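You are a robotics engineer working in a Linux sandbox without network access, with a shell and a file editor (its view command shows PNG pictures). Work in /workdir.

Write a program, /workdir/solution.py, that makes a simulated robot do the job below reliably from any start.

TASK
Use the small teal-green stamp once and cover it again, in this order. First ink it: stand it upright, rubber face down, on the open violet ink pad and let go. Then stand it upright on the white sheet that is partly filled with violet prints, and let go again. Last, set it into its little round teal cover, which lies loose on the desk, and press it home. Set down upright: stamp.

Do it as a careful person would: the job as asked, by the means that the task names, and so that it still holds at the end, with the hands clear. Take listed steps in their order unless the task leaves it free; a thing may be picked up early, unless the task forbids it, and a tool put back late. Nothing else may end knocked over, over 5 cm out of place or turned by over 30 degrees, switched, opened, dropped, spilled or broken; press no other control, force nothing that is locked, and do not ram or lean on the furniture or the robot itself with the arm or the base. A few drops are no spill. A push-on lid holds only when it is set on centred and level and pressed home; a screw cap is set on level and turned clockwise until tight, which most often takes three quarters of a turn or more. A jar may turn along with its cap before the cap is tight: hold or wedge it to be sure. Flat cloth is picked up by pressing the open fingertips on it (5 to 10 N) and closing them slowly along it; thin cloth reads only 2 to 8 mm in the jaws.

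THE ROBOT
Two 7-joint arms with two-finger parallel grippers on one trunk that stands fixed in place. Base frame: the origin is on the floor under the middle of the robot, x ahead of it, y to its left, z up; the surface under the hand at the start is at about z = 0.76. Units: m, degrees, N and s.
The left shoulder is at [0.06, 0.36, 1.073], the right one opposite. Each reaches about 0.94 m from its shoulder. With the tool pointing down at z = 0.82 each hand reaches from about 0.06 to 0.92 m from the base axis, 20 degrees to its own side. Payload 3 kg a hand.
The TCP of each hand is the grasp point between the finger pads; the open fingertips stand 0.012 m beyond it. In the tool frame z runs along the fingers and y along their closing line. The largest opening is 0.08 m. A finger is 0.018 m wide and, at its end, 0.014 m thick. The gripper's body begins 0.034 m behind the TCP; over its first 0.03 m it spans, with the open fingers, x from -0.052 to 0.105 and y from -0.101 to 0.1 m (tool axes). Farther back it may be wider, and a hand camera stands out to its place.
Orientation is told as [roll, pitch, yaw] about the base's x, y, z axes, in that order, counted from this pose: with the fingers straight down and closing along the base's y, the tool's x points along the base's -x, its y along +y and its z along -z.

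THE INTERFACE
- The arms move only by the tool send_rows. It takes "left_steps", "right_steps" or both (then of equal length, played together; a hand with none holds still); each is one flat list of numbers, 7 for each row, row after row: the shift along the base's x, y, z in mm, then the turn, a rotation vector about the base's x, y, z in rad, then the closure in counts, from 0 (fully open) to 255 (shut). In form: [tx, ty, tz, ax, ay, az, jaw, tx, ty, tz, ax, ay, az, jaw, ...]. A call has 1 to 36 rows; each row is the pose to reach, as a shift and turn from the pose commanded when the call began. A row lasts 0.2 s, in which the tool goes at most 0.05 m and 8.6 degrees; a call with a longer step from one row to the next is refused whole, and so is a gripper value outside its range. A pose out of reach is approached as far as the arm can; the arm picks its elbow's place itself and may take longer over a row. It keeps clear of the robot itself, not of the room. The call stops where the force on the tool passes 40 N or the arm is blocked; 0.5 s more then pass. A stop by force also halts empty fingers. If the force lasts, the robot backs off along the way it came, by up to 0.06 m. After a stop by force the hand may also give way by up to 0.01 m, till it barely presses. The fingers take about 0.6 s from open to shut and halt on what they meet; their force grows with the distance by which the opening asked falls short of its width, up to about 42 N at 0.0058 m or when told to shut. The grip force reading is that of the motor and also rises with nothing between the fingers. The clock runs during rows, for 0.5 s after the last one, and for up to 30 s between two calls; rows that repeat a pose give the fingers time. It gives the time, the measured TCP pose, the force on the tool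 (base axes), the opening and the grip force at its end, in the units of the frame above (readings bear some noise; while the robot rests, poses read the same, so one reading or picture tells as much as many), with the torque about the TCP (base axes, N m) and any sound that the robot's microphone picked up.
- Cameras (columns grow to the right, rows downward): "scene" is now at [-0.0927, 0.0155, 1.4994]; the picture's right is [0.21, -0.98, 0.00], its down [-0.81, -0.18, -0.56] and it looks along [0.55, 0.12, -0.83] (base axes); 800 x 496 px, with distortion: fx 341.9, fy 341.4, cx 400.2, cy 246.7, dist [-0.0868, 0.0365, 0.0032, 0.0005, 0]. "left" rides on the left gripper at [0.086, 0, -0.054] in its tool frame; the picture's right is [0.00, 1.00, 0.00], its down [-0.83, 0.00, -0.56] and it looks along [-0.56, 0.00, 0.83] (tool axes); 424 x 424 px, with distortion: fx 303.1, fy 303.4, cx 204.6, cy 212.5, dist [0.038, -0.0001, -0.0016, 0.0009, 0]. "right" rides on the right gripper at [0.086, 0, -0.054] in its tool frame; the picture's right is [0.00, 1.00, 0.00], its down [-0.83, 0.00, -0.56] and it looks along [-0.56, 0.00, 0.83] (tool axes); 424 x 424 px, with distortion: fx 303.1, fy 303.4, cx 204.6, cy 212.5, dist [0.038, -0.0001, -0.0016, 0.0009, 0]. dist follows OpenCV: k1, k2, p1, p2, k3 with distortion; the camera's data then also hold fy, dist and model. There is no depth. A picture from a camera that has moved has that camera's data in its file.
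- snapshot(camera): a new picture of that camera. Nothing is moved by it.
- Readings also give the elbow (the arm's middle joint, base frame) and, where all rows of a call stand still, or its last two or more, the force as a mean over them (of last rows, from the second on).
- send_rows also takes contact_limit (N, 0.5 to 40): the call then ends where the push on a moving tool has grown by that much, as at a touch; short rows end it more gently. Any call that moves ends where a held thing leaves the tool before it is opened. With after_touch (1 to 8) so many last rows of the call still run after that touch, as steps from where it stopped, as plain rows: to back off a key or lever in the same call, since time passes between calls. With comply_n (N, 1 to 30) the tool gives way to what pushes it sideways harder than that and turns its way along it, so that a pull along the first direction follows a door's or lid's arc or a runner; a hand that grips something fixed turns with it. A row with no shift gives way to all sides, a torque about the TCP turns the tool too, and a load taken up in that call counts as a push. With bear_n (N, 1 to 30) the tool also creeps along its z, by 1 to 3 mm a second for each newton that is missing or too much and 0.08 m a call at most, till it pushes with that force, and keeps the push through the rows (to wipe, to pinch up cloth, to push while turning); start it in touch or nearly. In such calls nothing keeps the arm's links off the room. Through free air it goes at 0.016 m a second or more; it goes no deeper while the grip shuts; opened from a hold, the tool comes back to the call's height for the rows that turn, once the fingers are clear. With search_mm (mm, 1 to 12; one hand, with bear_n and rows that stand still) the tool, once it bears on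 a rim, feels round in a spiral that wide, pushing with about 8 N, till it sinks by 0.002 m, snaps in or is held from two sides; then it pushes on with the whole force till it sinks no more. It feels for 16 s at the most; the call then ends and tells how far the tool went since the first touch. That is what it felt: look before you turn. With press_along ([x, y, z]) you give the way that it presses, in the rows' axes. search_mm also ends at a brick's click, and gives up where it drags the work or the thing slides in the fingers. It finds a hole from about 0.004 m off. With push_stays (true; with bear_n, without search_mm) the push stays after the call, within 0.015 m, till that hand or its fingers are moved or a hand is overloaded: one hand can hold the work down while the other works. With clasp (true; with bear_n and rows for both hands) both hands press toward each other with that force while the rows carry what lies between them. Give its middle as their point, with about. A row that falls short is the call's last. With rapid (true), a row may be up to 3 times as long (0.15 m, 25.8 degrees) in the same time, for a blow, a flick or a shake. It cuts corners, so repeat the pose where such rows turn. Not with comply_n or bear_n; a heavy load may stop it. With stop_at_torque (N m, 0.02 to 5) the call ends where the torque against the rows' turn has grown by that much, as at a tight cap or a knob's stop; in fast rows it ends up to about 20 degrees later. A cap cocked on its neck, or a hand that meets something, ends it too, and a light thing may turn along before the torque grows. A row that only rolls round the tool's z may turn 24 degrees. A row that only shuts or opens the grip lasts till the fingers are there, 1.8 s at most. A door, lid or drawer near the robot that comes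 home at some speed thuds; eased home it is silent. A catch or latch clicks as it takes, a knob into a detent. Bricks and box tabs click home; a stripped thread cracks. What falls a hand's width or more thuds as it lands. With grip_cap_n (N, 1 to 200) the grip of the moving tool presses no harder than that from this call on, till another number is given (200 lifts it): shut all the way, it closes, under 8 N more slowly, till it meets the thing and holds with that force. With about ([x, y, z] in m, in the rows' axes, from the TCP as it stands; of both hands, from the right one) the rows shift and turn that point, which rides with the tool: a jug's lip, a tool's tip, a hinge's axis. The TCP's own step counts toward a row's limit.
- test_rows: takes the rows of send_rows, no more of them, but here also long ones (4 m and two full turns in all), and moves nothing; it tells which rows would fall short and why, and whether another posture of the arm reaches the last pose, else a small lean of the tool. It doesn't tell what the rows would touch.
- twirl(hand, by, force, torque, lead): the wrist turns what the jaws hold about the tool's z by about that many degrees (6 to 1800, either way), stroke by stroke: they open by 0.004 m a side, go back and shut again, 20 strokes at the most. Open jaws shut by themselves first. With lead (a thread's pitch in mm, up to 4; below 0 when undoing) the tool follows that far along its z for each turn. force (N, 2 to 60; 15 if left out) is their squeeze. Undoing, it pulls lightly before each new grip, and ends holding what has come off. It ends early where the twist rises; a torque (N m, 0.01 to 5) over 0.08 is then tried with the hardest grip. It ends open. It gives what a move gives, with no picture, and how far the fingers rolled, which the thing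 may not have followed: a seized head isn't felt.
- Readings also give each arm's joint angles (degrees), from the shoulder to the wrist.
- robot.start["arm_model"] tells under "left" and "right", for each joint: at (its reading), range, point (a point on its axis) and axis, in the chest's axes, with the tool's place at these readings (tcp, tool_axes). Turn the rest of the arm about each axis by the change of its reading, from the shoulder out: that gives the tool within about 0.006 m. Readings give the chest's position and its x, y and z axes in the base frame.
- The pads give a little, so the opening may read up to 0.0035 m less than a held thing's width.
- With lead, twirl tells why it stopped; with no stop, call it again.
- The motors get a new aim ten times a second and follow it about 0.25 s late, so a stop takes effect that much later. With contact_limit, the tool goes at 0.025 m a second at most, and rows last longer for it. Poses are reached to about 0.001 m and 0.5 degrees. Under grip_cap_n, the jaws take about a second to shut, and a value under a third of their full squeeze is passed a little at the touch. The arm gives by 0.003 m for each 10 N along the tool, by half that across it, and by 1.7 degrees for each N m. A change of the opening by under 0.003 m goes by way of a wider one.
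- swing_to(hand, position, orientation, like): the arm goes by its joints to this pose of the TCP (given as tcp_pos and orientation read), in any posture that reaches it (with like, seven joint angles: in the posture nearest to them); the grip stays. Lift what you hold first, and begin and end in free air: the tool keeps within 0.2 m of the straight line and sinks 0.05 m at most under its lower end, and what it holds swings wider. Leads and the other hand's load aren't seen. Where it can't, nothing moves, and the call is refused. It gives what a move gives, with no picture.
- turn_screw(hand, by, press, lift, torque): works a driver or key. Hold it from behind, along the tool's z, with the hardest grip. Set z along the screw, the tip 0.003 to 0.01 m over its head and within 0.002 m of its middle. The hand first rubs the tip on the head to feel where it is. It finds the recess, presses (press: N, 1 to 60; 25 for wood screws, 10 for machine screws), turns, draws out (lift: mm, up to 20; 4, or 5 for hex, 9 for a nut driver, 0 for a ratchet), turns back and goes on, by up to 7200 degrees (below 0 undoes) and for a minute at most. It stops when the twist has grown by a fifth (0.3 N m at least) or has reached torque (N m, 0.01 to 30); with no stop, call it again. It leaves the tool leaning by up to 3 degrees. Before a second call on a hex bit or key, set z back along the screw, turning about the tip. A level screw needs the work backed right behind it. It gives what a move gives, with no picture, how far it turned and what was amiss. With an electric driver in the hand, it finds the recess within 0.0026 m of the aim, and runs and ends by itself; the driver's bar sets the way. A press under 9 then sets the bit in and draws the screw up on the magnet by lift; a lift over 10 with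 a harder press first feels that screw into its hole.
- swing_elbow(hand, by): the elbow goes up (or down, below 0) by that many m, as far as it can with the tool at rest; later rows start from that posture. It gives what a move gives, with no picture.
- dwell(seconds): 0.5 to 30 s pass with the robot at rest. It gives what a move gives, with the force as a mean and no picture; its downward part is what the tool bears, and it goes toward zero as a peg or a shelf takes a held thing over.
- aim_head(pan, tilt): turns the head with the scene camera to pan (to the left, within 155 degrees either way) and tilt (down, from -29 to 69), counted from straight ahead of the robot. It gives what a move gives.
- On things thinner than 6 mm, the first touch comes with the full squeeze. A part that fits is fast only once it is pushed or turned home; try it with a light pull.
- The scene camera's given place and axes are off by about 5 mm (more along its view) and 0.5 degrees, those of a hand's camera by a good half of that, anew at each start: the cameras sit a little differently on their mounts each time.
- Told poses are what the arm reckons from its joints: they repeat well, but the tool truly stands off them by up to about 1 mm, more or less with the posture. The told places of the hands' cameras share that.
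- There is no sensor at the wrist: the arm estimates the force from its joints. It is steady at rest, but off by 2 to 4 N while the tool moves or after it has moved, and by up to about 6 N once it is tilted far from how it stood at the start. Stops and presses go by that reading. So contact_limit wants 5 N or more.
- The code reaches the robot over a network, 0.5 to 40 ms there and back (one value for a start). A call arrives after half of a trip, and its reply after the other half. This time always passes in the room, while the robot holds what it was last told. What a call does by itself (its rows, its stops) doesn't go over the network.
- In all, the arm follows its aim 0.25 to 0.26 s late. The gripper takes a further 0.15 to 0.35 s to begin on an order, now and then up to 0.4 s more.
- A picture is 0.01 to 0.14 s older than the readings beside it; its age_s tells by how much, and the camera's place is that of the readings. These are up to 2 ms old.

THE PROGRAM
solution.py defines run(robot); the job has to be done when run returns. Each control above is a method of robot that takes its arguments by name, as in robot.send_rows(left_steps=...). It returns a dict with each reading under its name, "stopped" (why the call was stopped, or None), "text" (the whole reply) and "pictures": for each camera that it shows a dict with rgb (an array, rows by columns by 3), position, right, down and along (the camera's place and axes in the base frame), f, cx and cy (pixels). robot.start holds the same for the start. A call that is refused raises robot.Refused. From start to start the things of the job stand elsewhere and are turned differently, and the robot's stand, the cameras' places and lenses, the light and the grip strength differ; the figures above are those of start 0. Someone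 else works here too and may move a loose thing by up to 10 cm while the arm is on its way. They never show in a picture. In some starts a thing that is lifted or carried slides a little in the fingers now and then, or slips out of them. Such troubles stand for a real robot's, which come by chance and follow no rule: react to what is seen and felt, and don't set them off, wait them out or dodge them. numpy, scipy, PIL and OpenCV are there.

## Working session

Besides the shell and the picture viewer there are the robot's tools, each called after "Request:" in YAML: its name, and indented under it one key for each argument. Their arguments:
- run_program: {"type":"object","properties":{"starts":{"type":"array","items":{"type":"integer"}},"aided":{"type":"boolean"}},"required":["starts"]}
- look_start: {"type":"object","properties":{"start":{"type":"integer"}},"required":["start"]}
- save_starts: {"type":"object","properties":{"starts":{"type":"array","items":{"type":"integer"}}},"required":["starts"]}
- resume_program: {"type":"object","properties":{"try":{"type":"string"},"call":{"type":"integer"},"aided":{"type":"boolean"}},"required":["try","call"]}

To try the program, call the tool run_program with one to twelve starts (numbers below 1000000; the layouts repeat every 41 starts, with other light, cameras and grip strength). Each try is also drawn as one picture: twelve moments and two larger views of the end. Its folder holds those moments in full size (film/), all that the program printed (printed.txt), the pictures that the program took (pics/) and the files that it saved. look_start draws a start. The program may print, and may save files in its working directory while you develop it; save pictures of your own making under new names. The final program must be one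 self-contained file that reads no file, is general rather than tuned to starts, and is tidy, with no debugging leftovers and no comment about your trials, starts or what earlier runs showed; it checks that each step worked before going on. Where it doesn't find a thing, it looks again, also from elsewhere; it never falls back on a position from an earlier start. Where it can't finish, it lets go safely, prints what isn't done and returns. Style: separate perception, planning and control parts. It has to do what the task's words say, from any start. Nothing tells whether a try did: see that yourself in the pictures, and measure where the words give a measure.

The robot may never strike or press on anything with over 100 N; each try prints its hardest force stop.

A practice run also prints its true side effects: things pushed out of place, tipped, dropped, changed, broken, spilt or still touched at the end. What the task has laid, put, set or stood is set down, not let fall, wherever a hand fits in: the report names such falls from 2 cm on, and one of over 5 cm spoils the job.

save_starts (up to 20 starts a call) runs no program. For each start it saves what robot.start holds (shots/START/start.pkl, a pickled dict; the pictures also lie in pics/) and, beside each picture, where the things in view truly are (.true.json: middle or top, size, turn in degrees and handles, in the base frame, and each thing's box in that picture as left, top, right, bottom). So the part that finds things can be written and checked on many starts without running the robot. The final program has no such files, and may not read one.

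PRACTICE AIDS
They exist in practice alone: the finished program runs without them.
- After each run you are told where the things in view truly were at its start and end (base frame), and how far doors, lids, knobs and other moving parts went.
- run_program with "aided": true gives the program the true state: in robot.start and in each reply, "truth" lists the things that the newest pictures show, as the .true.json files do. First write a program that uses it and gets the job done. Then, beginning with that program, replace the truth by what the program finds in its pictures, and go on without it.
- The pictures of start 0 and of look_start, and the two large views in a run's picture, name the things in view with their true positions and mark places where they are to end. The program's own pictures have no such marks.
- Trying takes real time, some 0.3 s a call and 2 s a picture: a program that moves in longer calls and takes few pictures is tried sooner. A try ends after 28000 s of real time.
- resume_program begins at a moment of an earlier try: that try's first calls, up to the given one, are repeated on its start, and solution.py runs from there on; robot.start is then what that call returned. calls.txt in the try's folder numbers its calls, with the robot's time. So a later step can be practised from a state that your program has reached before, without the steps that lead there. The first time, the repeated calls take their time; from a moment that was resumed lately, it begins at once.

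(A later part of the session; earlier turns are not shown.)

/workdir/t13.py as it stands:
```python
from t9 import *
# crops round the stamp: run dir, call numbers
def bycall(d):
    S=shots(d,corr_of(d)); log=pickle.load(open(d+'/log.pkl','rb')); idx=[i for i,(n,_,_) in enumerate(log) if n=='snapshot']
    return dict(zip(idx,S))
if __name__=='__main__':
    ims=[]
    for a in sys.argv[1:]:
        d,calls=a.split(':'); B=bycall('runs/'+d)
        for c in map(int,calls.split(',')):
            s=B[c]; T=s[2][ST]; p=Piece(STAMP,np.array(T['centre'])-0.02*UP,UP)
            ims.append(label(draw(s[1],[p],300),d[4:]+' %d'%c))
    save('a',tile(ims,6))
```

```bash
cd /workdir && ls runs && cat e3.py && cat runs/015_start0/printed.txt && ls runs/015_start0 runs/015_start0/pics | tail -30; cat runs/013_start0/printed.txt; nproc
```

```text
004_start1
005_start1
006_start15
007_start1
008_start2
009_start2
010_start0
010_start17
010_start26
010_start3
011_start0
012_start22
012_start24
012_start31
013_start0
013_start1
013_start2
013_start4
014_start0
015_start0


def run(robot):
    job=Job(robot); job.survey(); h=job.hand
    job.search(job.stamp); job.search(job.cover)
    for thing,z in ((job.stamp,0.02),(job.cover,0.003)):
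        for k,(dist,lean) in enumerate(((0.11,53),(0.11,68),(0.125,53),(0.14,34),(0.16,15),(0.11,60),(0.13,45),(0.11,53))):
            turn=-70+20*k
            if thing is job.cover: lean=min(lean,50)-(8 if k%2 else 0); dist+=0.015
            P=job.planner(); P.obstacles=job.map
            path=P.route_to_view(thing.piece.foot+z*UP,dist,lean,turn)
            if path is None: print('none',k); continue
            h.travel(path); h.look()

d10 0.7892 5.9 [0.631, -0.191] 0.76 0 | open 0.7895 -0.2 [0.629, -0.19] 0.76 0 | grip 0.7894 0.4 [0.629, -0.19] 0.76 1 | lift 0.7953 0.0 [0.629, -0.19] 0.766 1 | 
d10 0.789 7.4 [0.643, -0.192] 0.76 1 | open 0.7891 1.1 [0.645, -0.192] 0.76 0 | grip 0.7891 1.1 [0.645, -0.192] 0.76 0 | lift 0.7948 0.9 [0.645, -0.192] 0.766 0 | 
d5 0.7902 0.5 [0.645, -0.192] 0.761 0 | open 0.7902 0.4 [0.645, -0.192] 0.76 0 | grip 0.7892 0.7 [0.645, -0.192] 0.76 0 | lift 0.7954 0.1 [0.645, -0.192] 0.767 0 | 
d11 0.7887 7.8 [0.648, -0.193] 0.76 0 | open 0.789 0.9 [0.649, -0.193] 0.76 0 | grip 0.7891 -0.1 [0.649, -0.193] 0.76 0 | lift 0.7957 -0.3 [0.649, -0.193] 0.767 0 | 
d9 0.7887 3.6 [0.649, -0.193] 0.76 0 | open 0.7866 -0.1 [0.648, -0.193] 0.76 0 | grip 0.7892 -0.3 [0.648, -0.193] 0.76 0 | lift 0.7952 -0.9 [0.648, -0.193] 0.767 0 | 
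d12 0.7885 7.3 [0.653, -0.191] 0.76 0 | open 0.7887 -0.4 [0.649, -0.191] 0.759 4 | grip 0.7896 -0.7 [0.65, -0.191] 0.76 2 | lift 0.7954 -0.6 [0.65, -0.191] 0.765 2 | 
d10 0.7893 6.6 [0.664, -0.187] 0.76 2 | open 0.7894 -0.4 [0.667, -0.186] 0.76 1 | grip 0.7894 -0.1 [0.667, -0.186] 0.76 0 | lift 0.7952 -0.6 [0.667, -0.186] 0.766 0 | 
d4 0.7913 0.5 [0.667, -0.186] 0.762 0 | open 0.7912 0.6 [0.667, -0.186] 0.76 0 | grip 0.7893 1.2 [0.667, -0.186] 0.76 0 | lift 0.7953 1.0 [0.667, -0.186] 0.766 0 | 
d10 0.7888 6.7 [0.67, -0.185] 0.76 0 | open 0.789 1.1 [0.671, -0.184] 0.76 0 | grip 0.789 0.5 [0.671, -0.184] 0.76 0 | lift 0.7954 0.1 [0.671, -0.184] 0.767 0 | runs/015_start0:
calls.txt
film
film.png
pics
printed.txt
solution.py

runs/015_start0/pics:
162_left.json
162_left.png
   13 find sheet True [ 549.3 -210.1  760. ]
   21 calibrate [ 1.7 -2.6  2.2  2.9  3.6 -5.4]
   21 find pad True [494.3 128.9 772. ]
   21 find cover True [561.7  17.9 762. ] sup 1.00 err [ 0.7 -0.1 -0.1] true tilt 0
   21 find stamp True [794.5  75.5 760. ] tilt 0 sup 1.00 err [-0.5  0.5 -0.4] true tilt 0
   21 plan_carry left pitch 0 yaw 15>15 z 0.816 cost 17
   23 find stamp True [794.8  74.7 760. ] tilt 0 sup 0.98 err [-0.2 -0.3 -0.4] true tilt 0
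   26 find stamp True [794.7  74.6 760. ] tilt 0 sup 0.88 err [-0.3 -0.4 -0.4] true tilt 0
   29 look_holding foot [-0.3  0.3 30.9] axis [ 0.6 -0.4] sup 0.90 open 18.5 z -0.4 tilt 0.3 err [-0.1 -0.6 -0.7] true tilt 0
   32 look_holding foot [-0.5  0.2 31. ] axis [ 0.8 -0.8] sup 0.91 open 18.5 z 26.0 tilt 1.4 err [ 0.7 -0.  -0.3] true tilt 1
   32 find pad True [492.3 128.9 772. ]
   34 look_holding foot [-0.5  0.1 30.8] axis [ 0.7 -0.3] sup 0.89 open 18.5 z 18.2 tilt 1.0 err [-0.2  0.2 -1.2] true tilt 1
   [35 send_rows] stopped in row 10 (left hand): the force on the tool changed by as much as was asked; the 
   35 touch_down True z 42.9 F [1.2, 0.4, -0.5]
   36 look_holding foot [-0.5  0.1 30.9] axis [ 0.6 -0.4] sup 0.49 open 18.5 z 12.0 tilt 1.0 err [-0.  -0.1 -0.3] true tilt 1
   39 find stamp False
On the way to the violet ink pad: the stamp is not seen standing on the violet ink pad.
   42 find stamp False
   44 find stamp False
   46 find stamp True [492.1 132.7 775.7] tilt 99 sup 0.61 err [  0.9 -14.7 -19.5] true tilt 0
   46 plan_carry left pitch 0 yaw -90>-90 z 0.816 cost 4
   48 find stamp True [492.2 128.2 772. ] tilt 0 sup 0.63 err [ 0.2  0.2 -0.4] true tilt 0
   51 find stamp True [492.2 127.7 772. ] tilt 0 sup 0.72 err [ 0.2 -0.3 -0.4] true tilt 0
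   54 look_holding foot [ 0.2  0.2 30.4] axis [-0.3  0.2] sup 0.62 open 18.5 z 12.2 tilt 0.6 err [ 0.8  0.1 -0.1] true tilt 0
   56 look_holding foot [-0.7  0.3 32. ] axis [ 0.5 -1. ] sup 0.69 open 18.5 z 23.6 tilt 1.2 err [ 0.6 -0.6 -1.7] true tilt 1
   56 find pad True [494.3 128.9 772. ]
   58 look_holding foot [-0.5 -0.  30.7] axis [0.3 0.4] sup 0.69 open 18.5 z 19.0 tilt 0.9 err [ 0.5 -0.5 -1.4] true tilt 1
   60 look_holding foot [-0.6  0.1 31.9] axis [ 0.5 -1. ] sup 0.72 open 18.5 z 17.1 tilt 1.1 err [ 0.5 -1.  -2.2] true tilt 1
   [61 send_rows] stopped in row 10 (left hand): the force on the tool changed by as much as was asked; the 
   61 touch_down True z 42.5 F [-0.1, 0.9, 0.1]
   62 look_holding foot [-0.4  0.  30.6] axis [0.3 0.4] sup 0.64 open 18.5 z 11.9 tilt 0.8 err [-0.2 -0.2 -0.5] true tilt 0
   65 find stamp True [494.8 128.9 772. ] tilt 0 sup 0.64 err [ 0.8 -0.1 -0.4] true tilt 0
Done: ink the stamp.
   65 plan_carry left pitch 0 yaw -90>-90 z 0.816 cost 9
   67 find stamp True [494.7 128.9 772. ] tilt 0 sup 0.75 err [ 0.7 -0.1 -0.4] true tilt 0
   70 find stamp True [494.8 128.6 772. ] tilt 0 sup 0.73 err [ 0.8 -0.4 -0.4] true tilt 0
   73 look_holding foot [ 0.2  0.1 29.5] axis [0.1 0.2] sup 0.54 open 18.7 z 12.2 tilt 0.1 err [ 0.6 -0.4 -0.2] true tilt 0
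   76 look_holding foot [ 0.8  0.2 29.4] axis [-0.5  0.2] sup 0.89 open 18.7 z 26.6 tilt 0.7 err [ 0.7 -0.  -0.7] true tilt 0
   76 find sheet True [ 549.3 -210.1  760. ]
   78 look_holding foot [ 0.7  0.2 29.4] axis [-0.4  0.1] sup 0.83 open 18.7 z 6.2 tilt 0.6 err [ 0.5  0.1 -0.1] true tilt 0
   [79 send_rows] stopped in row 11 (left hand): the force on the tool changed by as much as was asked; the 
   79 touch_down True z 29.2 F [0.8, 1.9, -0.1]
   80 look_holding foot [ 0.5  0.  29.4] axis [-0.2  0.5] sup 0.85 open 18.7 z -0.2 tilt 0.8 err [-0.1 -0.3 -0.5] true tilt 0
   83 find stamp True [ 549.3 -210.2  760. ] tilt 0 sup 0.91 err [ 0.3 -0.2 -0.4] true tilt 0
Done: stamp the sheet.
   83 plan_carry left pitch 0 yaw -90>-90 z 0.816 cost 7
   85 find stamp True [ 549.3 -210.3  760. ] tilt 0 sup 0.93 err [ 0.3 -0.3 -0.4] true tilt 0
   88 find stamp True [ 549.6 -210.6  760. ] tilt 0 sup 0.87 err [ 0.6 -0.6 -0.4] true tilt 0
   91 look_holding foot [ 0.7  0.1 30.3] axis [-0.4  0.4] sup 0.87 open 18.5 z 0.0 tilt 0.6 err [ 0.  -1.2 -0.3] true tilt 0
   94 look_holding foot [ 0.9  0.1 30.6] axis [-0.5  0.2] sup 1.00 open 18.7 z 24.9 tilt 0.6 err [-0.1 -0.8 -1.5] true tilt 0
   94 find cover True [561.3  18.2 762. ] sup 1.00 err [ 0.3  0.2 -0.1] true tilt 0
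   96 look_holding foot [ 0.7  0.1 30.3] axis [-0.4  0.4] sup 0.65 open 18.7 z 12.6 tilt 0.7 err [ 0.7 -0.1 -0.7] true tilt 0
   [97 send_rows] heard: snap | stopped in row 15 (left hand): the force on the tool changed by as much as was asked; the 
   97 touch_down True z 31.9 F [0.9, 1.4, 1.9]
   98 look_holding foot [ 0.3  0.2 30.4] axis [-0.   0.2] sup 0.67 open 18.7 z 1.5 tilt 0.3 err [ 0.4 -0.7 -0.8] true tilt 0
   [99 send_rows] stopped in row 10 (left hand): the force on the tool changed by as much as was asked; the 
   99 touch_down True z 31.8 F [0.3, 1.2, 2.3]
  102 find stamp True [562.2  18.5 760. ] tilt 0 sup 0.96 err [ 0.2  0.5 -1.4] true tilt 0
Done: cover the stamp.
calls 104 pictures 41 cpu 25.6
2
```

View /workdir/start0/pics/000_scene.png

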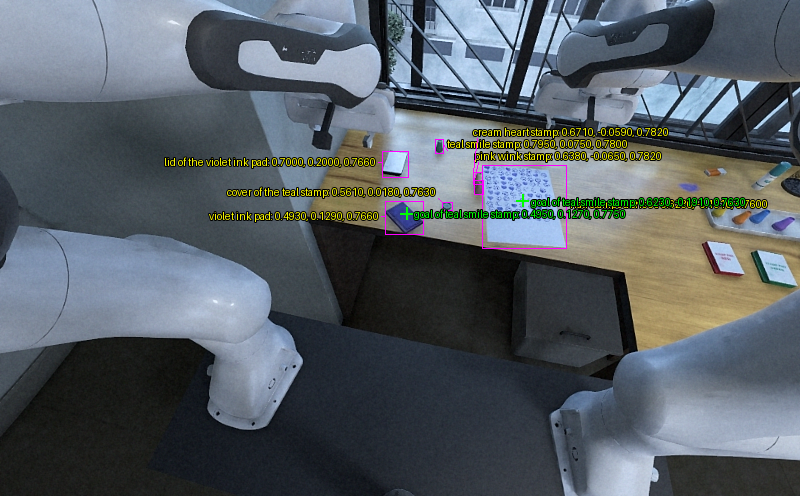

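```bash
cd /workdir && python3 -c "
import cv2
im=cv2.imread('runs/015_start0/pics/162_left.png')[::-1,::-1]
cv2.imwrite('v/a.png',cv2.resize(im,None,fx=2.2,fy=2.2,interpolation=cv2.INTER_CUBIC))
"; tail -45 runs/015_start0/solution.py | head -5; grep -n "def run" -A28 runs/015_start0/solution.py | sed -n 18,60p; cat shots/0/pics/*scene.true.json 2>/dev/null | head -c 3000; ls shots/0
```

```text
import numpy as np, time
def run(robot):
    T={}
    def send(rows,**k):
        r=robot.send_rows(left_steps=[float(v) for row in rows for v in (*row[:3],0,0,0,row[3])],**k)
{"time_s": 0.0, "things": [{"name": "teal smile stamp", "centre": [0.795, 0.075, 0.78], "size": [0.026, 0.025, 0.04], "yaw": -137.0, "tilt": 0, "foot_top_z": [0.76, 0.8], "box": [435, 139, 443, 153]}, {"name": "violet ink pad", "centre": [0.493, 0.129, 0.766], "size": [0.064, 0.095, 0.012], "yaw": -41.0, "tilt": 0, "foot_top_z": [0.76, 0.772], "box": [385, 201, 423, 234]}, {"name": "half stamped sheet", "centre": [0.623, -0.191, 0.76], "corners": [[0.784, -0.277, 0.76], [0.758, -0.069, 0.761], [0.463, -0.105, 0.76], [0.489, -0.314, 0.76]], "top_z": 0.761, "own_corners": [[0.463, -0.105, 0.76], [0.489, -0.314, 0.76], [0.784, -0.277, 0.76], [0.758, -0.069, 0.761]], "lies_open": 1.0, "box": [482, 165, 566, 248]}, {"name": "cover of the teal stamp", "centre": [0.561, 0.018, 0.763], "size": [0.026, 0.026, 0.006], "yaw": 39.0, "tilt": 0, "foot_top_z": [0.76, 0.766], "box": [442, 202, 452, 210]}, {"name": "pink wink stamp", "centre": [0.638, -0.065, 0.782], "size": [0.026, 0.025, 0.04], "yaw": -50.0, "tilt": 0, "foot_top_z": [0.762, 0.802], "box": [474, 180, 483, 194]}, {"name": "cream heart stamp", "centre": [0.671, -0.059, 0.782], "size": [0.026, 0.025, 0.04], "yaw": -100.0, "tilt": 0, "foot_top_z": [0.762, 0.802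], "box": [473, 172, 482, 184]}, {"name": "cover of the pink stamp", "centre": [0.638, -0.065, 0.763], "size": [0.026, 0.026, 0.006], "yaw": -50.0, "tilt": 0, "foot_top_z": [0.76, 0.766]}, {"name": "cover of the cream stamp", "centre": [0.671, -0.059, 0.763], "size": [0.026, 0.026, 0.006], "yaw": -100.0, "tilt": 0, "foot_top_z": [0.76, 0.766]}, {"name": "lid of the violet ink pad", "centre": [0.7, 0.2, 0.766], "size": [0.06, 0.099, 0.012], "yaw": -90.0, "tilt": 0, "foot_top_z": [0.76, 0.772], "box": [382, 151, 408, 177]}]}pics
start.pkl
```

View /workdir/v/a.png

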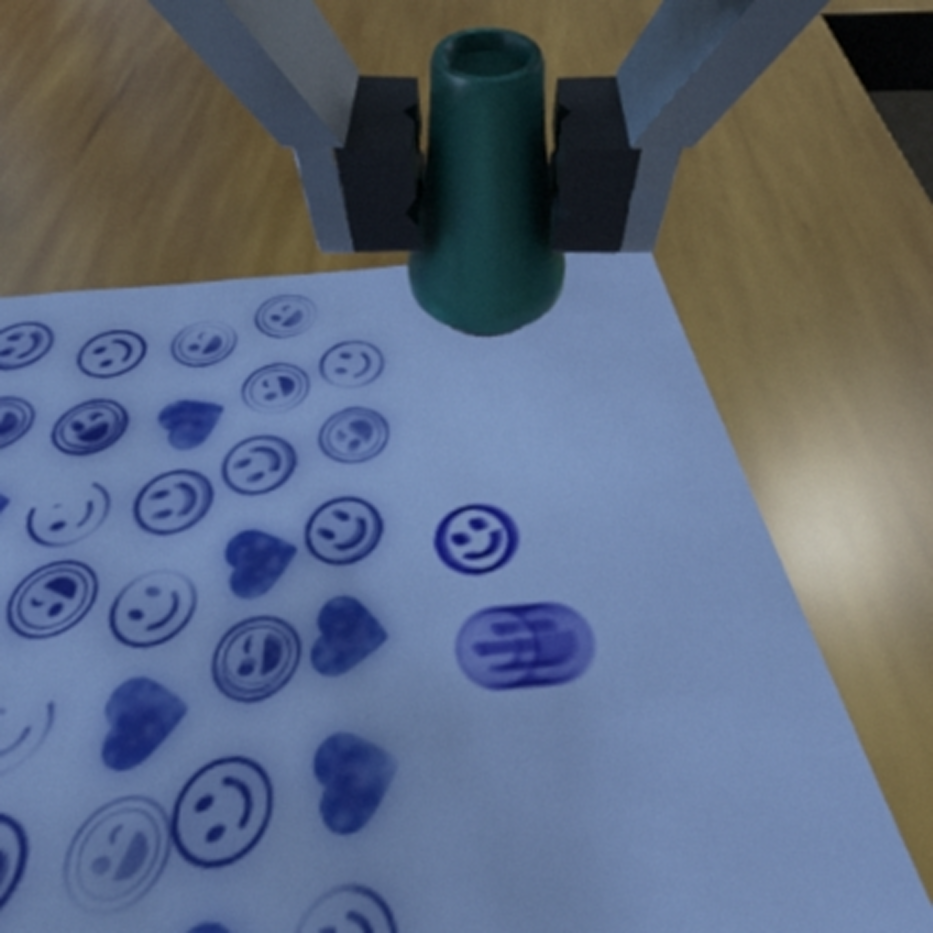

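```bash
cd /workdir && cat runs/015_start0/solution.py; cat runs/014_start0/solution.py; cat runs/014_start0/printed.txt; ls runs/014_start0/pics
```

```text
import numpy as np, time
def run(robot):
    T={}
    def send(rows,**k):
        r=robot.send_rows(left_steps=[float(v) for row in rows for v in (*row[:3],0,0,0,row[3])],**k)
        t=r.get('truth') or []
        for x in (t['things'] if isinstance(t,dict) else t): T[x['name']]=x
        return r
    def show(tag,r): print(tag,r['left_tcp_pos'][2],r['left_ft_force'][2],T['half stamped sheet']['centre'][:2],T['teal smile stamp']['foot_top_z'][0],T['teal smile stamp']['tilt'],end=' | ')
    for spot,d in (((0,0),10),((0,25),10),((0,25),5),((-25,0),11),((0,-25),9),((0,-25),12),((0,-25),10),((25,0),4),((0,-25),10)):
        r=send([(spot[0]*k/3,spot[1]*k/3,0,255) for k in range(1,4)]+[(*spot,0,255)]*2); z0=r['left_tcp_pos'][2]; f0=T['teal smile stamp']['foot_top_z'][0]
        r=send([(0,0,-d/2,255),(0,0,-d,255)]); show('\nd%d'%d,r)
        r=send([(0,0,0,96)]*5); show('open',r)
        r=send([(0,0,d-6,96)]*3)
        r=send([(0,0,0,255)]*7); show('grip',r)
        r=send([(0,0,6,255)]*3); show('lift',r)
    r=send([(10*k,10*k,12*k,255) for k in range(1,5)]+[(40,40,48,255)]*3); robot.snapshot(camera='left')
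import numpy as np
def run(robot):
    T={}
    def send(rows,**k):
        r=robot.send_rows(left_steps=[float(v) for row in rows for v in (*row[:3],0,0,0,row[3])],**k)
        t=r.get('truth') or []
        for x in (t['things'] if isinstance(t,dict) else t): T[x['name']]=x
        return r
    def show(tag,r): print(tag,r['time'],r['left_tcp_pos'],r['left_ft_force'],T['half stamped sheet']['centre'][:2],T['teal smile stamp']['foot_top_z'][0],r['stopped'] and 'stop')
    for spot in ((0,0),(0,25),(-20,0),(0,-25),(120,0)):
        r=send([(spot[0]*k/6,spot[1]*k/6,0,255) for k in range(1,7)]+[(*spot,0,255)]*2); show('spot',r)
        r=send([(0,0,-k,255) for k in (1,2,3,4,4.5,4.5)]); d=4.5
        for k in range(9):
            r=send([(0,0,-0.5,255)]*2); d+=0.5; show(' %.1f'%d,r)
        r=send([(0,0,d,255)]*4)
    r=send([(-20*k,10*k,8*k,255) for k in range(1,5)]+[(-80,40,32,255)]*3); robot.snapshot(camera='left')
spot 141.0 [0.5491, -0.2106, 0.7955] [0.3, 1.8, 0.1] [0.623, -0.191] 0.766 None
 5.0 143.7 [0.5494, -0.2113, 0.7902] [1.2, 2.0, -0.2] [0.623, -0.191] 0.761 None
 5.5 144.6 [0.5494, -0.2113, 0.7903] [1.1, 2.0, -0.1] [0.623, -0.191] 0.761 None
 6.0 145.5 [0.5494, -0.2115, 0.7893] [1.1, 2.0, 0.8] [0.623, -0.191] 0.76 None
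 6.5 146.4 [0.5494, -0.2114, 0.7893] [1.1, 1.9, 0.5] [0.623, -0.191] 0.76 None
 7.0 147.4 [0.5493, -0.2117, 0.7893] [0.8, 1.5, 2.8] [0.643, -0.189] 0.76 None
 7.5 148.3 [0.5494, -0.2116, 0.7893] [0.9, 1.4, 3.1] [0.648, -0.187] 0.76 None
 8.0 149.2 [0.5495, -0.2118, 0.7893] [0.4, 2.0, 4.7] [0.648, -0.187] 0.76 None
 8.5 150.2 [0.5495, -0.2118, 0.7893] [0.5, 1.9, 4.7] [0.648, -0.187] 0.76 None
 9.0 151.1 [0.5495, -0.2117, 0.7893] [0.7, 0.8, 6.1] [0.65, -0.187] 0.76 None
spot 154.5 [0.55, -0.186, 0.7956] [0.1, 0.6, 1.4] [0.649, -0.188] 0.766 None
 5.0 157.2 [0.5497, -0.1859, 0.79] [0.3, 0.8, 0.7] [0.649, -0.188] 0.761 None
 5.5 158.1 [0.5497, -0.1859, 0.7901] [0.3, 0.8, 0.6] [0.649, -0.188] 0.761 None
 6.0 159.1 [0.5495, -0.1862, 0.7893] [0.0, 0.8, 1.9] [0.659, -0.188] 0.76 None
 6.5 160.0 [0.5495, -0.1862, 0.7894] [0.1, 0.8, 1.6] [0.672, -0.187] 0.76 None
 7.0 160.9 [0.5495, -0.1864, 0.7892] [0.3, 0.7, 3.3] [0.687, -0.186] 0.76 None
 7.5 161.8 [0.5495, -0.1863, 0.7892] [0.4, 0.7, 3.5] [0.686, -0.185] 0.76 None
 8.0 162.8 [0.5496, -0.1864, 0.7892] [0.1, 1.3, 5.5] [0.686, -0.185] 0.76 None
 8.5 163.7 [0.5496, -0.1864, 0.7892] [0.0, 1.1, 5.4] [0.686, -0.185] 0.76 None
 9.0 164.6 [0.5498, -0.1865, 0.7891] [-0.4, 1.7, 7.1] [0.688, -0.185] 0.76 None
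spot 168.1 [0.5299, -0.1861, 0.7957] [0.5, 1.4, 1.2] [0.682, -0.184] 0.766 None
 5.0 170.7 [0.5298, -0.186, 0.7901] [0.7, 1.5, 1.2] [0.682, -0.184] 0.761 None
 5.5 171.7 [0.5298, -0.1861, 0.7902] [0.7, 1.7, 1.2] [0.682, -0.184] 0.761 None
 6.0 172.6 [0.53, -0.1863, 0.7894] [0.6, 1.3, 1.9] [0.69, -0.184] 0.76 None
 6.5 173.5 [0.5301, -0.1863, 0.7893] [0.7, 1.3, 1.8] [0.692, -0.184] 0.76 None
 7.0 174.4 [0.5301, -0.1863, 0.7893] [0.8, 1.4, 4.0] [0.692, -0.184] 0.76 None
 7.5 175.4 [0.5301, -0.1863, 0.7893] [0.9, 1.3, 4.0] [0.692, -0.184] 0.76 None
 8.0 176.3 [0.5302, -0.1864, 0.7893] [0.0, 1.9, 5.8] [0.692, -0.184] 0.76 None
 8.5 177.2 [0.5302, -0.1865, 0.7893] [0.2, 1.8, 5.7] [0.692, -0.184] 0.76 None
 9.0 178.2 [0.5302, -0.1864, 0.7893] [0.5, 0.2, 6.9] [0.692, -0.184] 0.76 None
spot 181.6 [0.5299, -0.2108, 0.7955] [0.8, 1.2, 0.0] [0.692, -0.184] 0.766 None
 5.0 184.3 [0.5298, -0.2105, 0.7902] [1.0, 0.5, 0.0] [0.692, -0.184] 0.761 None
 5.5 185.2 [0.5298, -0.2106, 0.7903] [0.9, 0.7, -0.2] [0.692, -0.184] 0.761 None
 6.0 186.1 [0.5295, -0.2108, 0.7893] [0.6, 0.7, 0.8] [0.692, -0.184] 0.76 None
 6.5 187.1 [0.5295, -0.2108, 0.7893] [0.7, 0.8, 0.8] [0.692, -0.184] 0.76 None
 7.0 188.0 [0.5295, -0.2108, 0.7893] [0.5, 1.0, 2.5] [0.692, -0.184] 0.76 None
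 7.5 188.9 [0.5295, -0.2108, 0.7893] [0.6, 0.7, 2.7] [0.692, -0.184] 0.76 None
 8.0 189.8 [0.5296, -0.2109, 0.7893] [0.0, 1.4, 4.3] [0.692, -0.184] 0.76 None
 8.5 190.8 [0.5296, -0.211, 0.7893] [0.1, 1.3, 4.4] [0.692, -0.184] 0.76 None
 9.0 191.7 [0.5298, -0.2111, 0.7893] [-0.4, 1.9, 6.1] [0.692, -0.184] 0.76 None
spot 194.7 [0.6258, -0.2106, 0.7955] [1.1, 0.1, 0.1] [0.692, -0.184] 0.766 None
 5.0 197.3 [0.6252, -0.2102, 0.7905] [0.7, -0.2, 0.1] [0.692, -0.184] 0.761 None
 5.5 198.2 [0.6252, -0.2101, 0.7903] [0.7, -0.1, 0.0] [0.692, -0.184] 0.761 None
 6.0 199.2 [0.6252, -0.2101, 0.7896] [0.0, -0.2, 1.0] [0.695, -0.184] 0.76 None
 6.5 200.1 [0.6252, -0.21, 0.7896] [0.3, -0.1, 0.2] [0.712, -0.182] 0.76 None
 7.0 201.0 [0.6253, -0.21, 0.7894] [0.1, 0.1, 2.0] [0.727, -0.179] 0.76 None
 7.5 201.9 [0.6253, -0.21, 0.7894] [0.3, 0.3, 2.3] [0.727, -0.179] 0.76 None
 8.0 203.1 [0.6256, -0.2101, 0.7894] [-0.2, 0.3, 3.0] [0.727, -0.179] 0.76 None
 8.5 204.2 [0.6256, -0.2101, 0.7894] [-0.2, 0.3, 3.0] [0.727, -0.179] 0.76 None
 9.0 205.2 [0.6254, -0.21, 0.7894] [-0.4, 0.1, 5.6] [0.727, -0.179] 0.76 None
165_left.json
165_left.png
```

```bash
cd /workdir && cat > solution.py <<'EOF'
import numpy as np, time
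def run(robot):
    T={}
    def send(rows,**k):
        r=robot.send_rows(left_steps=[float(v) for row in rows for v in (*row[:3],0,0,0,row[3])],**k)
        t=r.get('truth') or []
        for x in (t['things'] if isinstance(t,dict) else t): T[x['name']]=x
        return r
    def show(tag,r): print(tag,r['left_tcp_pos'][2],r['left_ft_force'][2],T['half stamped sheet']['centre'][:2],T['teal smile stamp']['foot_top_z'][0],T['teal smile stamp']['tilt'],end=' | ')
    for spot,d in (((0,0),5),((0,25),5),((0,25),11)):
        r=send([(spot[0]*k/3,spot[1]*k/3,0,255) for k in range(1,4)]+[(*spot,0,255)]*2)
        r=send([(0,0,-d/2,255),(0,0,-d,255)]); show('\nd%d'%d,r)
        r=send([(0,0,0,96)]*10); show('open',r)
        r=send([(0,0,d-6,96)]*3)
        r=send([(0,0,0,255)]*7); show('grip',r)
        r=send([(0,0,6,255)]*3); show('lift',r)
    r=send([(0,-20*k,12*k,255) for k in range(1,5)]+[(0,-80,48,255)]*3); robot.snapshot(camera='left')
EOF
```

```text
(no output)
```

Request:
resume_program:
  try: "runs/013_start0"
  call: 77
  aided: true

```text
start 0: the program ran to its end; ended at 174 s after 20 calls; force stops 0; side effects: teal stamp is still touched; picture: runs/016_start0/film.png
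truly, at the start (base frame, m): teal smile stamp middle [0.795, 0.075, 0.78], turned -137.0 degrees; violet ink pad middle [0.493, 0.129, 0.766], turned -41.0 degrees; half stamped sheet middle [0.623, -0.191, 0.76], its own corners [[0.463, -0.105, 0.76], [0.489, -0.314, 0.76], [0.784, -0.277, 0.76], [0.758, -0.069, 0.761]], 100% lying open; cover of the teal stamp middle [0.561, 0.018, 0.763], turned 39.0 degrees; pink wink stamp middle [0.638, -0.065, 0.782], turned -50.0 degrees; cream heart stamp middle [0.671, -0.059, 0.782], turned -100.0 degrees; cover of the pink stamp middle [0.638, -0.065, 0.763], turned -50.0 degrees; cover of the cream stamp middle [0.671, -0.059, 0.763], turned -100.0 degrees; lid of the violet ink pad middle [0.7, 0.2, 0.766], turned -90.0 degrees
truly, at the end (base frame, m): teal smile stamp middle [0.549, -0.241, 0.834], turned -141.0 degrees; violet ink pad middle [0.494, 0.128, 0.766], turned -41.0 degrees; half stamped sheet middle [0.625, -0.192, 0.76], its own corners [[0.467, -0.102, 0.76], [0.487, -0.311, 0.76], [0.783, -0.283, 0.76], [0.763, -0.074, 0.761]], 100% lying open; cover of the teal stamp middle [0.561, 0.018, 0.763], turned 39.0 degrees; pink wink stamp middle [0.638, -0.065, 0.782], turned -50.0 degrees; cream heart stamp middle [0.671, -0.059, 0.782], turned -100.0 degrees; lid of the red ink pad middle [0.54, -0.73, 0.77], turned -86.0 degrees; red ink pad middle [0.54, -0.728, 0.766], turned -86.0 degrees

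d5 0.7902 -0.3 [0.623, -0.191] 0.761 0 | open 0.7903 -0.2 [0.623, -0.191] 0.76 0 | grip 0.7894 0.1 [0.623, -0.191] 0.76 0 | lift 0.7953 -0.3 [0.623, -0.191] 0.766 0 | 
d5 0.7898 0.8 [0.623, -0.191] 0.761 0 | open 0.7903 1.4 [0.623, -0.191] 0.76 0 | grip 0.7893 1.2 [0.623, -0.191] 0.76 0 | lift 0.7953 1.2 [0.623, -0.191] 0.766 0 | 
d11 0.7889 5.9 [0.628, -0.193] 0.76 0 | open 0.7891 -0.4 [0.625, -0.192] 0.76 0 | grip 0.7892 -0.1 [0.625, -0.192] 0.76 0 | lift 0.795 -0.4 [0.625, -0.192] 0.766 0 |
```

```bash
cd /workdir && python3 -c "
import cv2,glob
im=cv2.imread(glob.glob('runs/016_start0/pics/*left.png')[-1])[::-1,::-1]
cv2.imwrite('v/a.png',cv2.resize(im,None,fx=2,fy=2,interpolation=cv2.INTER_CUBIC))
"
```

```text
(no output)
```

View /workdir/v/a.png

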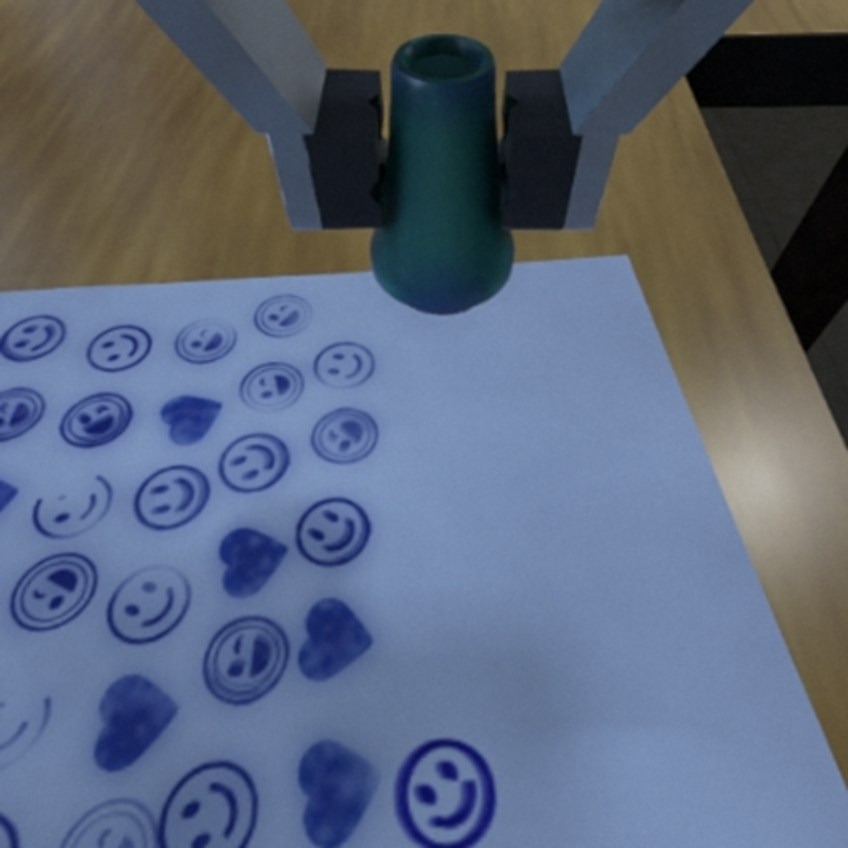

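```bash
cd /workdir && cat > solution.py <<'EOF'
import numpy as np, time
def run(robot):
    T={}
    def send(rows,**k):
        r=robot.send_rows(left_steps=[float(v) for row in rows for v in (*row[:3],0,0,0,row[3])],**k)
        t=r.get('truth') or []
        for x in (t['things'] if isinstance(t,dict) else t): T[x['name']]=x
        return r
    last=[np.array([0.623,-0.191])]
    def show(tag,r):
        c=np.array(T['half stamped sheet']['centre'][:2])
        print(tag,r['left_tcp_pos'][2],r['left_ft_force'][2],'slid',(1000*(c-last[0])).round(),T['teal smile stamp']['foot_top_z'][0],T['teal smile stamp']['tilt'],r['stopped'] or '',end=' | '); last[0]=c
    spots=[(0,0),(0,25),(0,25),(25,0),(0,-25),(0,-25),(0,-25),(25,0),(0,25),(0,25),(0,25),(25,0),(0,-25),(0,-25),(0,-25)]
    for i,spot in enumerate(spots):
        d,up=((12,6),(15,6),(12,16))[i%3]
        r=send([(spot[0]*k/3,spot[1]*k/3,(up-6)*k/3,255) for k in range(1,4)]+[(*spot,up-6,255)]*2)
        d+=up-6
        r=send([(0,0,-d,255)]); show('\nd%d up%d'%(d,up),r)
        r=send([(0,0,d-up+1.5,255)]); show('unload',r)
        r=send([(0,0,4.5,255)]*2); show('lift',r)
    r=send([(-10*k,-10*k,12*k,255) for k in range(1,5)]+[(-40,-40,48,255)]*3); robot.snapshot(camera='left')
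EOF
```

```text
(no output)
```

Request:
resume_program:
  try: "runs/013_start0"
  call: 77
  aided: true

```text
start 0: the program ran to its end; ended at 200 s after 62 calls; force stops 1, the hardest at 40 N; side effects: teal stamp is still touched; picture: runs/017_start0/film.png
truly, at the start (base frame, m): teal smile stamp middle [0.795, 0.075, 0.78], turned -137.0 degrees; violet ink pad middle [0.493, 0.129, 0.766], turned -41.0 degrees; half stamped sheet middle [0.623, -0.191, 0.76], its own corners [[0.463, -0.105, 0.76], [0.489, -0.314, 0.76], [0.784, -0.277, 0.76], [0.758, -0.069, 0.761]], 100% lying open; cover of the teal stamp middle [0.561, 0.018, 0.763], turned 39.0 degrees; pink wink stamp middle [0.638, -0.065, 0.782], turned -50.0 degrees; cream heart stamp middle [0.671, -0.059, 0.782], turned -100.0 degrees; cover of the pink stamp middle [0.638, -0.065, 0.763], turned -50.0 degrees; cover of the cream stamp middle [0.671, -0.059, 0.763], turned -100.0 degrees; lid of the violet ink pad middle [0.7, 0.2, 0.766], turned -90.0 degrees
truly, at the end (base frame, m): teal smile stamp middle [0.582, -0.253, 0.839], turned -137.0 degrees; half stamped sheet middle [0.625, -0.191, 0.76], its own corners [[0.465, -0.104, 0.76], [0.489, -0.312, 0.76], [0.784, -0.279, 0.76], [0.76, -0.071, 0.761]], 100% lying open; cover of the teal stamp middle [0.561, 0.018, 0.763], turned 39.0 degrees; pink wink stamp middle [0.638, -0.065, 0.782], turned -50.0 degrees; lid of the red ink pad middle [0.54, -0.73, 0.77], turned -86.0 degrees; red ink pad middle [0.54, -0.728, 0.766], turned -86.0 degrees

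d12 up6 0.789 8.7 slid [0. 0.] 0.76 0  | unload 0.7906 0.1 slid [0. 0.] 0.762 0  | lift 0.7951 -0.2 slid [0. 0.] 0.766 0  | 
d15 up6 0.7886 13.6 slid [3. 0.] 0.76 0  | unload 0.79 -0.4 slid [-2.  0.] 0.761 1  | lift 0.7955 0.0 slid [0. 0.] 0.767 1  | 
d22 up16 0.7887 2.1 slid [0. 0.] 0.76 1 stopped in row 1 (left hand): the force on the tool passed its limit at 40 N (the readings are from after the stop); the commanded pose is now the measured one | unload 0.7949 0.2 slid [0. 0.] 0.766 1  | lift 0.8003 0.5 slid [0. 0.] 0.772 1  | 
d12 up6 0.7887 2.1 slid [0. 0.] 0.76 1  | unload 0.7955 1.3 slid [0. 0.] 0.767 1  | lift 0.8002 1.4 slid [0. 0.] 0.772 1  | 
d15 up6 0.7884 5.8 slid [ 1. -1.] 0.76 1  | unload 0.7957 -0.3 slid [0. 0.] 0.767 1  | lift 0.8005 -0.2 slid [0. 0.] 0.772 1  | 
d22 up16 0.7884 11.5 slid [0. 0.] 0.76 1  | unload 0.7956 0.4 slid [-1.  1.] 0.767 1  | lift 0.7997 0.2 slid [0. 0.] 0.771 1  | 
d12 up6 0.7886 2.1 slid [1. 0.] 0.76 1  | unload 0.7958 0.4 slid [0. 0.] 0.767 1  | lift 0.8001 0.0 slid [0. 0.] 0.772 1  | 
d15 up6 0.7936 0.5 slid [0. 0.] 0.765 1  | unload 0.8037 0.2 slid [0. 0.] 0.775 1  | lift 0.8078 0.3 slid [0. 0.] 0.779 1  | 
d22 up16 0.797 1.2 slid [0. 0.] 0.768 1  | unload 0.8036 0.3 slid [0. 0.] 0.775 1  | lift 0.8081 1.0 slid [0. 0.] 0.779 1  | 
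d12 up6 0.7957 -0.5 slid [0. 0.] 0.767 1  | unload 0.8033 -0.5 slid [0. 0.] 0.775 1  | lift 0.808 0.4 slid [0. 0.] 0.779 1  | 
d15 up6 0.7927 0.9 slid [0. 0.] 0.764 1  | unload 0.8032 -0.4 slid [0. 0.] 0.775 1  | lift 0.808 -0.5 slid [0. 0.] 0.779 1  | 
d22 up16 0.7961 0.2 slid [0. 0.] 0.768 1  | unload 0.8031 -0.1 slid [0. 0.] 0.774 1  | lift 0.8081 -0.2 slid [0. 0.] 0.779 1  | 
d12 up6 0.7964 1.1 slid [0. 0.] 0.768 1  | unload 0.8039 0.3 slid [0. 0.] 0.775 1  | lift 0.8078 0.0 slid [0. 0.] 0.779 1  | 
d15 up6 0.7938 0.5 slid [0. 0.] 0.765 1  | unload 0.8035 -0.6 slid [0. 0.] 0.775 1  | lift 0.808 -0.4 slid [0. 0.] 0.779 1  | 
d22 up16 0.7888 1.7 slid [0. 0.] 0.76 1  | unload 0.795 0.1 slid [0. 0.] 0.766 1  | lift 0.8004 -0.2 slid [0. 0.] 0.772 1  |
```

```bash
cd /workdir && tail -66 runs/017_start0/calls.txt | head -44 | cut -c1-220
```

```text
74 133.4 s send_rows
75 136.0 s send_rows
76 136.0 s snapshot
77 138.9 s send_rows
78 140.4 s send_rows
79 141.1 s send_rows
80 141.9 s send_rows
81 142.8 s send_rows
82 144.3 s send_rows
83 145.0 s send_rows
84 145.8 s send_rows
85 146.7 s send_rows
86 148.2 s send_rows
87 149.2 s send_rows
88 149.9 s send_rows
89 150.8 s send_rows
90 152.4 s send_rows
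91 153.1 s send_rows
92 153.8 s send_rows
93 154.8 s send_rows
94 156.3 s send_rows
95 157.0 s send_rows
96 157.8 s send_rows
97 158.7 s send_rows
98 160.2 s send_rows
99 160.9 s send_rows
100 161.7 s send_rows
101 162.6 s send_rows
102 164.1 s send_rows
103 164.8 s send_rows
104 165.6 s send_rows
105 166.5 s send_rows
106 168.2 s send_rows
107 168.9 s send_rows
108 169.8 s send_rows
109 170.7 s send_rows
110 172.2 s send_rows
111 173.0 s send_rows
112 173.7 s send_rows
113 174.6 s send_rows
114 176.2 s send_rows
115 177.0 s send_rows
116 177.8 s send_rows
117 178.7 s send_rows
```

```bash
cd /workdir && cat > solution.py <<'EOF'
import numpy as np, time
def run(robot):
    T={}
    def send(rows,**k):
        r=robot.send_rows(left_steps=[float(v) for row in rows for v in (*row[:3],0,0,0,row[3])],**k)
        t=r.get('truth') or []
        for x in (t['things'] if isinstance(t,dict) else t): T[x['name']]=x
        x=[l for l in r['text'].split('\n') if not l.startswith(('left_','right_','time','chest','head','truth'))]
        if any(len(l) for l in x) and x!=seen[0]: print('<<',x,'>>'); seen[0]=x
        return r
    seen=[None]
    last=[np.array([0.623,-0.191])]
    def show(tag,r):
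        c=np.array(T['half stamped sheet']['centre'][:2])
        print(tag,r['left_tcp_pos'][2],r['left_ft_force'][2],'slid',(1000*(c-last[0])).round(),T['teal smile stamp']['foot_top_z'][0],T['teal smile stamp']['tilt'],r['stopped'] or '',end=' | '); last[0]=c
    spots=[(0,0),(0,25),(0,25),(25,0),(0,-25),(0,-25),(0,-25),(25,0),(0,25),(0,25),(0,25),(25,0),(0,-25),(0,-25),(0,-25),(-75,0),(0,25),(0,25)]
    r=robot.start
    for i,spot in enumerate(spots):
        rows=(([-9],[-11],[-6,-12]))[i%3]; up=(3,4,6)[i%3]
        dz=789.2+up-1000*r['left_tcp_pos'][2]
        r=send([(spot[0]*k/3,spot[1]*k/3,dz*k/3,255) for k in range(1,4)]+[(*spot,dz,255)]*2); show('\nat',r)
        r=send([(0,0,d,255) for d in rows]); show('d%s'%rows,r)
        r=send([(0,0,-rows[-1]-up+1.5,255)]); show('unload',r)
        r=send([(0,0,4.5,255)]*2)
    r=send([(-10*k,-10*k,12*k,255) for k in range(1,5)]+[(-40,-40,48,255)]*3); robot.snapshot(camera='left')
EOF
```

```text
(no output)
```

Request:
resume_program:
  try: "runs/013_start0"
  call: 77
  aided: true

```text
start 0: the program ran to its end; ended at 213 s after 74 calls; force stops 0; side effects: teal stamp is still touched; picture: runs/018_start0/film.png
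truly, at the start (base frame, m): teal smile stamp middle [0.795, 0.075, 0.78], turned -137.0 degrees; violet ink pad middle [0.493, 0.129, 0.766], turned -41.0 degrees; half stamped sheet middle [0.623, -0.191, 0.76], its own corners [[0.463, -0.105, 0.76], [0.489, -0.314, 0.76], [0.784, -0.277, 0.76], [0.758, -0.069, 0.761]], 100% lying open; cover of the teal stamp middle [0.561, 0.018, 0.763], turned 39.0 degrees; pink wink stamp middle [0.638, -0.065, 0.782], turned -50.0 degrees; cream heart stamp middle [0.671, -0.059, 0.782], turned -100.0 degrees; cover of the pink stamp middle [0.638, -0.065, 0.763], turned -50.0 degrees; cover of the cream stamp middle [0.671, -0.059, 0.763], turned -100.0 degrees; lid of the violet ink pad middle [0.7, 0.2, 0.766], turned -90.0 degrees
truly, at the end (base frame, m): teal smile stamp middle [0.509, -0.202, 0.835], turned -137.0 degrees; violet ink pad middle [0.494, 0.128, 0.766], turned -41.0 degrees; half stamped sheet middle [0.646, -0.193, 0.76], its own corners [[0.477, -0.125, 0.76], [0.525, -0.33, 0.76], [0.814, -0.261, 0.76], [0.766, -0.057, 0.761]], 100% lying open; cover of the teal stamp middle [0.561, 0.018, 0.763], turned 39.0 degrees; pink wink stamp middle [0.638, -0.065, 0.782], turned -50.0 degrees; cream heart stamp middle [0.671, -0.059, 0.782], turned -100.0 degrees; lid of the red ink pad middle [0.54, -0.73, 0.77], turned -86.0 degrees; red ink pad middle [0.54, -0.728, 0.766], turned -86.0 degrees
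11] 0.7889 9.5 slid [-4.  2.] 0.76 0  | << ["left joints allow a turn about the tool's z of: [40.0, 0.0]"] >>
unload 0.7909 0.5 slid [1. 0.] 0.762 1  | << ["left joints allow a turn about the tool's z of: [170.0, -160.0]"] >>
<< ["left joints allow a turn about the tool's z of: [180.0, -170.0]"] >>

at 0.7946 0.5 slid [0. 0.] 0.765 1  | d[-6, -12] 0.7888 9.9 slid [ 1. -2.] 0.76 0  | unload 0.7895 0.6 slid [1. 1.] 0.76 1  | << ["left joints allow a turn about the tool's z of: [180.0, -180.0]"] >>

at 0.7927 -0.4 slid [0. 0.] 0.764 0  | d[-9] 0.7889 9.4 slid [ 5. -1.] 0.76 0  | unload 0.7906 0.2 slid [0. 0.] 0.762 0  | 
at 0.7936 -0.1 slid [0. 0.] 0.765 0  | d[-11] 0.7888 9.7 slid [5. 0.] 0.76 0  | unload 0.7908 -0.4 slid [-1. -1.] 0.762 0  | 
at 0.795 -0.4 slid [0. 0.] 0.766 0  | << ["left joints allow a turn about the tool's z of: [170.0, -180.0]"] >>
d[-6, -12] 0.7888 9.5 slid [ 4. -1.] 0.76 0  | << ["left joints allow a turn about the tool's z of: [180.0, -180.0]"] >>
unload 0.7898 -0.4 slid [0. 4.] 0.761 0  | << ["left joints allow a turn about the tool's z of: [170.0, -170.0]"] >>

at 0.7926 0.9 slid [0. 0.] 0.764 0  | d[-9] 0.789 9.1 slid [3. 0.] 0.76 0  | unload 0.7905 0.6 slid [-1.  0.] 0.762 0  | 
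at 0.793 -0.2 slid [0. 0.] 0.764 0  | << ["left joints allow a turn about the tool's z of: [0.0, -10.0]"] >>
d[-11] 0.7888 9.1 slid [2. 0.] 0.76 0  | << ["left joints allow a turn about the tool's z of: [170.0, -170.0]"] >>
unload 0.7904 -0.5 slid [0. 0.] 0.762 0  | << ['left hand out of reach, approached as far as the arm can: row 1 (row 1: the arm is stretched; short by 0.007 m and 0.0 degrees)', "left joints allow a turn about the tool's z of: [170.0, -170.0]"] >>

at 0.7954 -0.5 slid [0. 0.] 0.767 0  | << ["left joints allow a turn about the tool's z of: [0.0, 0.0]"] >>
d[-6, -12] 0.7886 7.1 slid [-8.  0.] 0.76 0  | << ["left joints allow a turn about the tool's z of: [160.0, -160.0]"] >>
unload 0.7905 -0.4 slid [-1. -3.] 0.762 0  | << ["left joints allow a turn about the tool's z of: [170.0, -160.0]"] >>
<< ["left joints allow a turn about the tool's z of: [190.0, -180.0]"] >>

at 0.7924 -0.4 slid [0. 0.] 0.764 0  | d[-9] 0.7885 7.6 slid [4. 1.] 0.76 0  | unload 0.7908 0.0 slid [-3. -1.] 0.762 0  | 
at 0.7931 -0.2 slid [0. 0.] 0.764 0  | d[-11] 0.7883 9.9 slid [-1.  1.] 0.76 0  | unload 0.7898 -0.2 slid [0. 0.] 0.761 0  | 
at 0.7951 1.3 slid [0. 0.] 0.766 0  | d[-6, -12] 0.7883 9.6 slid [-6. -3.] 0.76 0  | unload 0.7902 0.6 slid [-1.  0.] 0.762 0  |
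```

```bash
cd /workdir && for s in 1 2 4; do grep -n "find stamp\|look_holding\|On the way" runs/013_start$s/printed.txt | sed -n 5,14p | cut -c1-150; echo; done; python3 t13.py 013_start0:36,39,42,44,46,51 013_start2:37,40,43,45 013_start4:37,40 2>&1 | tail -3
```

```text
10:   31 look_holding foot [ 0.6 -0.1 29.1] axis [-0.1 -0.1] sup 0.98 open 18.7 z 27.6 tilt 0.0 err [-0.6  0.7  0.2] true tilt 0
12:   33 look_holding foot [ 0.3  0.1 29.2] axis [ 0.2 -0.1] sup 0.96 open 18.7 z 17.3 tilt 0.3 err [ 0.   0.3 -0.1] true tilt 0
13:   35 look_holding foot [ 0.3  0.2 29.2] axis [ 0.2 -0.2] sup 0.89 open 18.7 z 18.3 tilt 0.3 err [ 0.2  0.6 -0. ] true tilt 0
16:   37 look_holding foot [ 0.6  0.1 29.1] axis [-0.1  0. ] sup 0.48 open 18.7 z 12.8 tilt 0.1 err [-0.7 -0.2  0.4] true tilt 0
17:   40 find stamp True [598.7   3.8 772. ] tilt 0 sup 0.54 err [-0.3 -1.2 -0.4] true tilt 0
20:   42 find stamp True [598.8   3.9 772. ] tilt 0 sup 0.53 err [-0.2 -1.1 -0.4] true tilt 0
21:   45 find stamp True [599.3   3.  772. ] tilt 0 sup 0.66 err [ 0.3 -2.  -0.4] true tilt 0
22:   48 look_holding foot [-0.   0.2 30.2] axis [ 0.2 -0. ] sup 0.53 open 18.7 z 11.9 tilt 0.3 err [ 0.8 -1.7 -0.5] true tilt 0
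23:   51 look_holding foot [ 0.6 -0.3 30.1] axis [-0.4  0.9] sup 0.49 open 18.7 z 25.3 tilt 0.9 err [-0.  -1.5 -1.1] true tilt 0
25:   53 look_holding foot [ 0.3 -0.1 31.4] axis [-0.   0.4] sup 0.65 open 18.7 z 5.1 tilt 0.3 err [ 0.2 -1.7 -2.3] true tilt 0

10:   31 look_holding foot [ 0.3 -0.  30. ] axis [0.  0.1] sup 0.88 open 18.7 z 25.6 tilt 0.1 err [-1.  -0.4  0.3] true tilt 0
12:   33 look_holding foot [-0.1  0.2 30.1] axis [ 0.4 -0.1] sup 0.92 open 18.7 z 18.2 tilt 0.5 err [-0.4 -0.7 -0.1] true tilt 0
13:   35 look_holding foot [-0.2  0.  30.1] axis [0.4 0.3] sup 0.86 open 18.7 z 18.3 tilt 0.6 err [-0.5  0.  -0.1] true tilt 0
16:   37 look_holding foot [-0.   0.7 30.1] axis [ 0.3 -0.6] sup 0.40 open 18.7 z 12.3 tilt 0.7 err [-0.4  0.3 -0.1] true tilt 0
17:   40 find stamp False
18:On the way to the violet ink pad: the stamp is not seen standing on the violet ink pad.
19:   43 find stamp True [481.6 118.1 769.3] tilt 100 sup 0.63 err [ 16.1 -10.  -26.3] true tilt 0
21:   45 find stamp False
22:On the way to the violet ink pad: the stamp is not standing where it was.
23:   48 find stamp True [480.9 118.6 770.7] tilt 100 sup 0.62 err [ 15.3  -9.6 -24.9] true tilt 0

10:   31 look_holding foot [ 0.1  0.6 29.3] axis [-0.   0.1] sup 0.58 open 18.7 z 27.5 tilt 0.1 err [ 0.4  0.7 -0.8] true tilt 0
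12:   33 look_holding foot [-0.4  0.  29.4] axis [ 0.5 -0.1] sup 0.86 open 18.7 z 17.9 tilt 0.5 err [-0.2  0.9 -0.4] true tilt 0
13:   35 look_holding foot [-0.1 -0.1 29.3] axis [0.1 0.1] sup 0.72 open 18.7 z 17.9 tilt 0.2 err [-0.1  1.2 -0.5] true tilt 0
16:   37 look_holding foot [-0.3  0.5 29.4] axis [ 0.3 -0.9] sup 0.58 open 18.5 z 11.8 tilt 1.1 err [ 0.2  1.1 -0.5] true tilt 0
17:   40 find stamp False
18:On the way to the violet ink pad: the stamp is not seen standing on the violet ink pad.
19:   43 find stamp True [792.  135.2 773.3] tilt 100 sup 0.56 err [ 14.4  -3.7 -22.3] true tilt 0
21:   45 find stamp True [795.  133.5 772. ] tilt 0 sup 0.56 err [-1.   0.5 -0.4] true tilt 0
22:   48 find stamp False
23:On the way to the violet ink pad: the stamp is not standing where it was.
```

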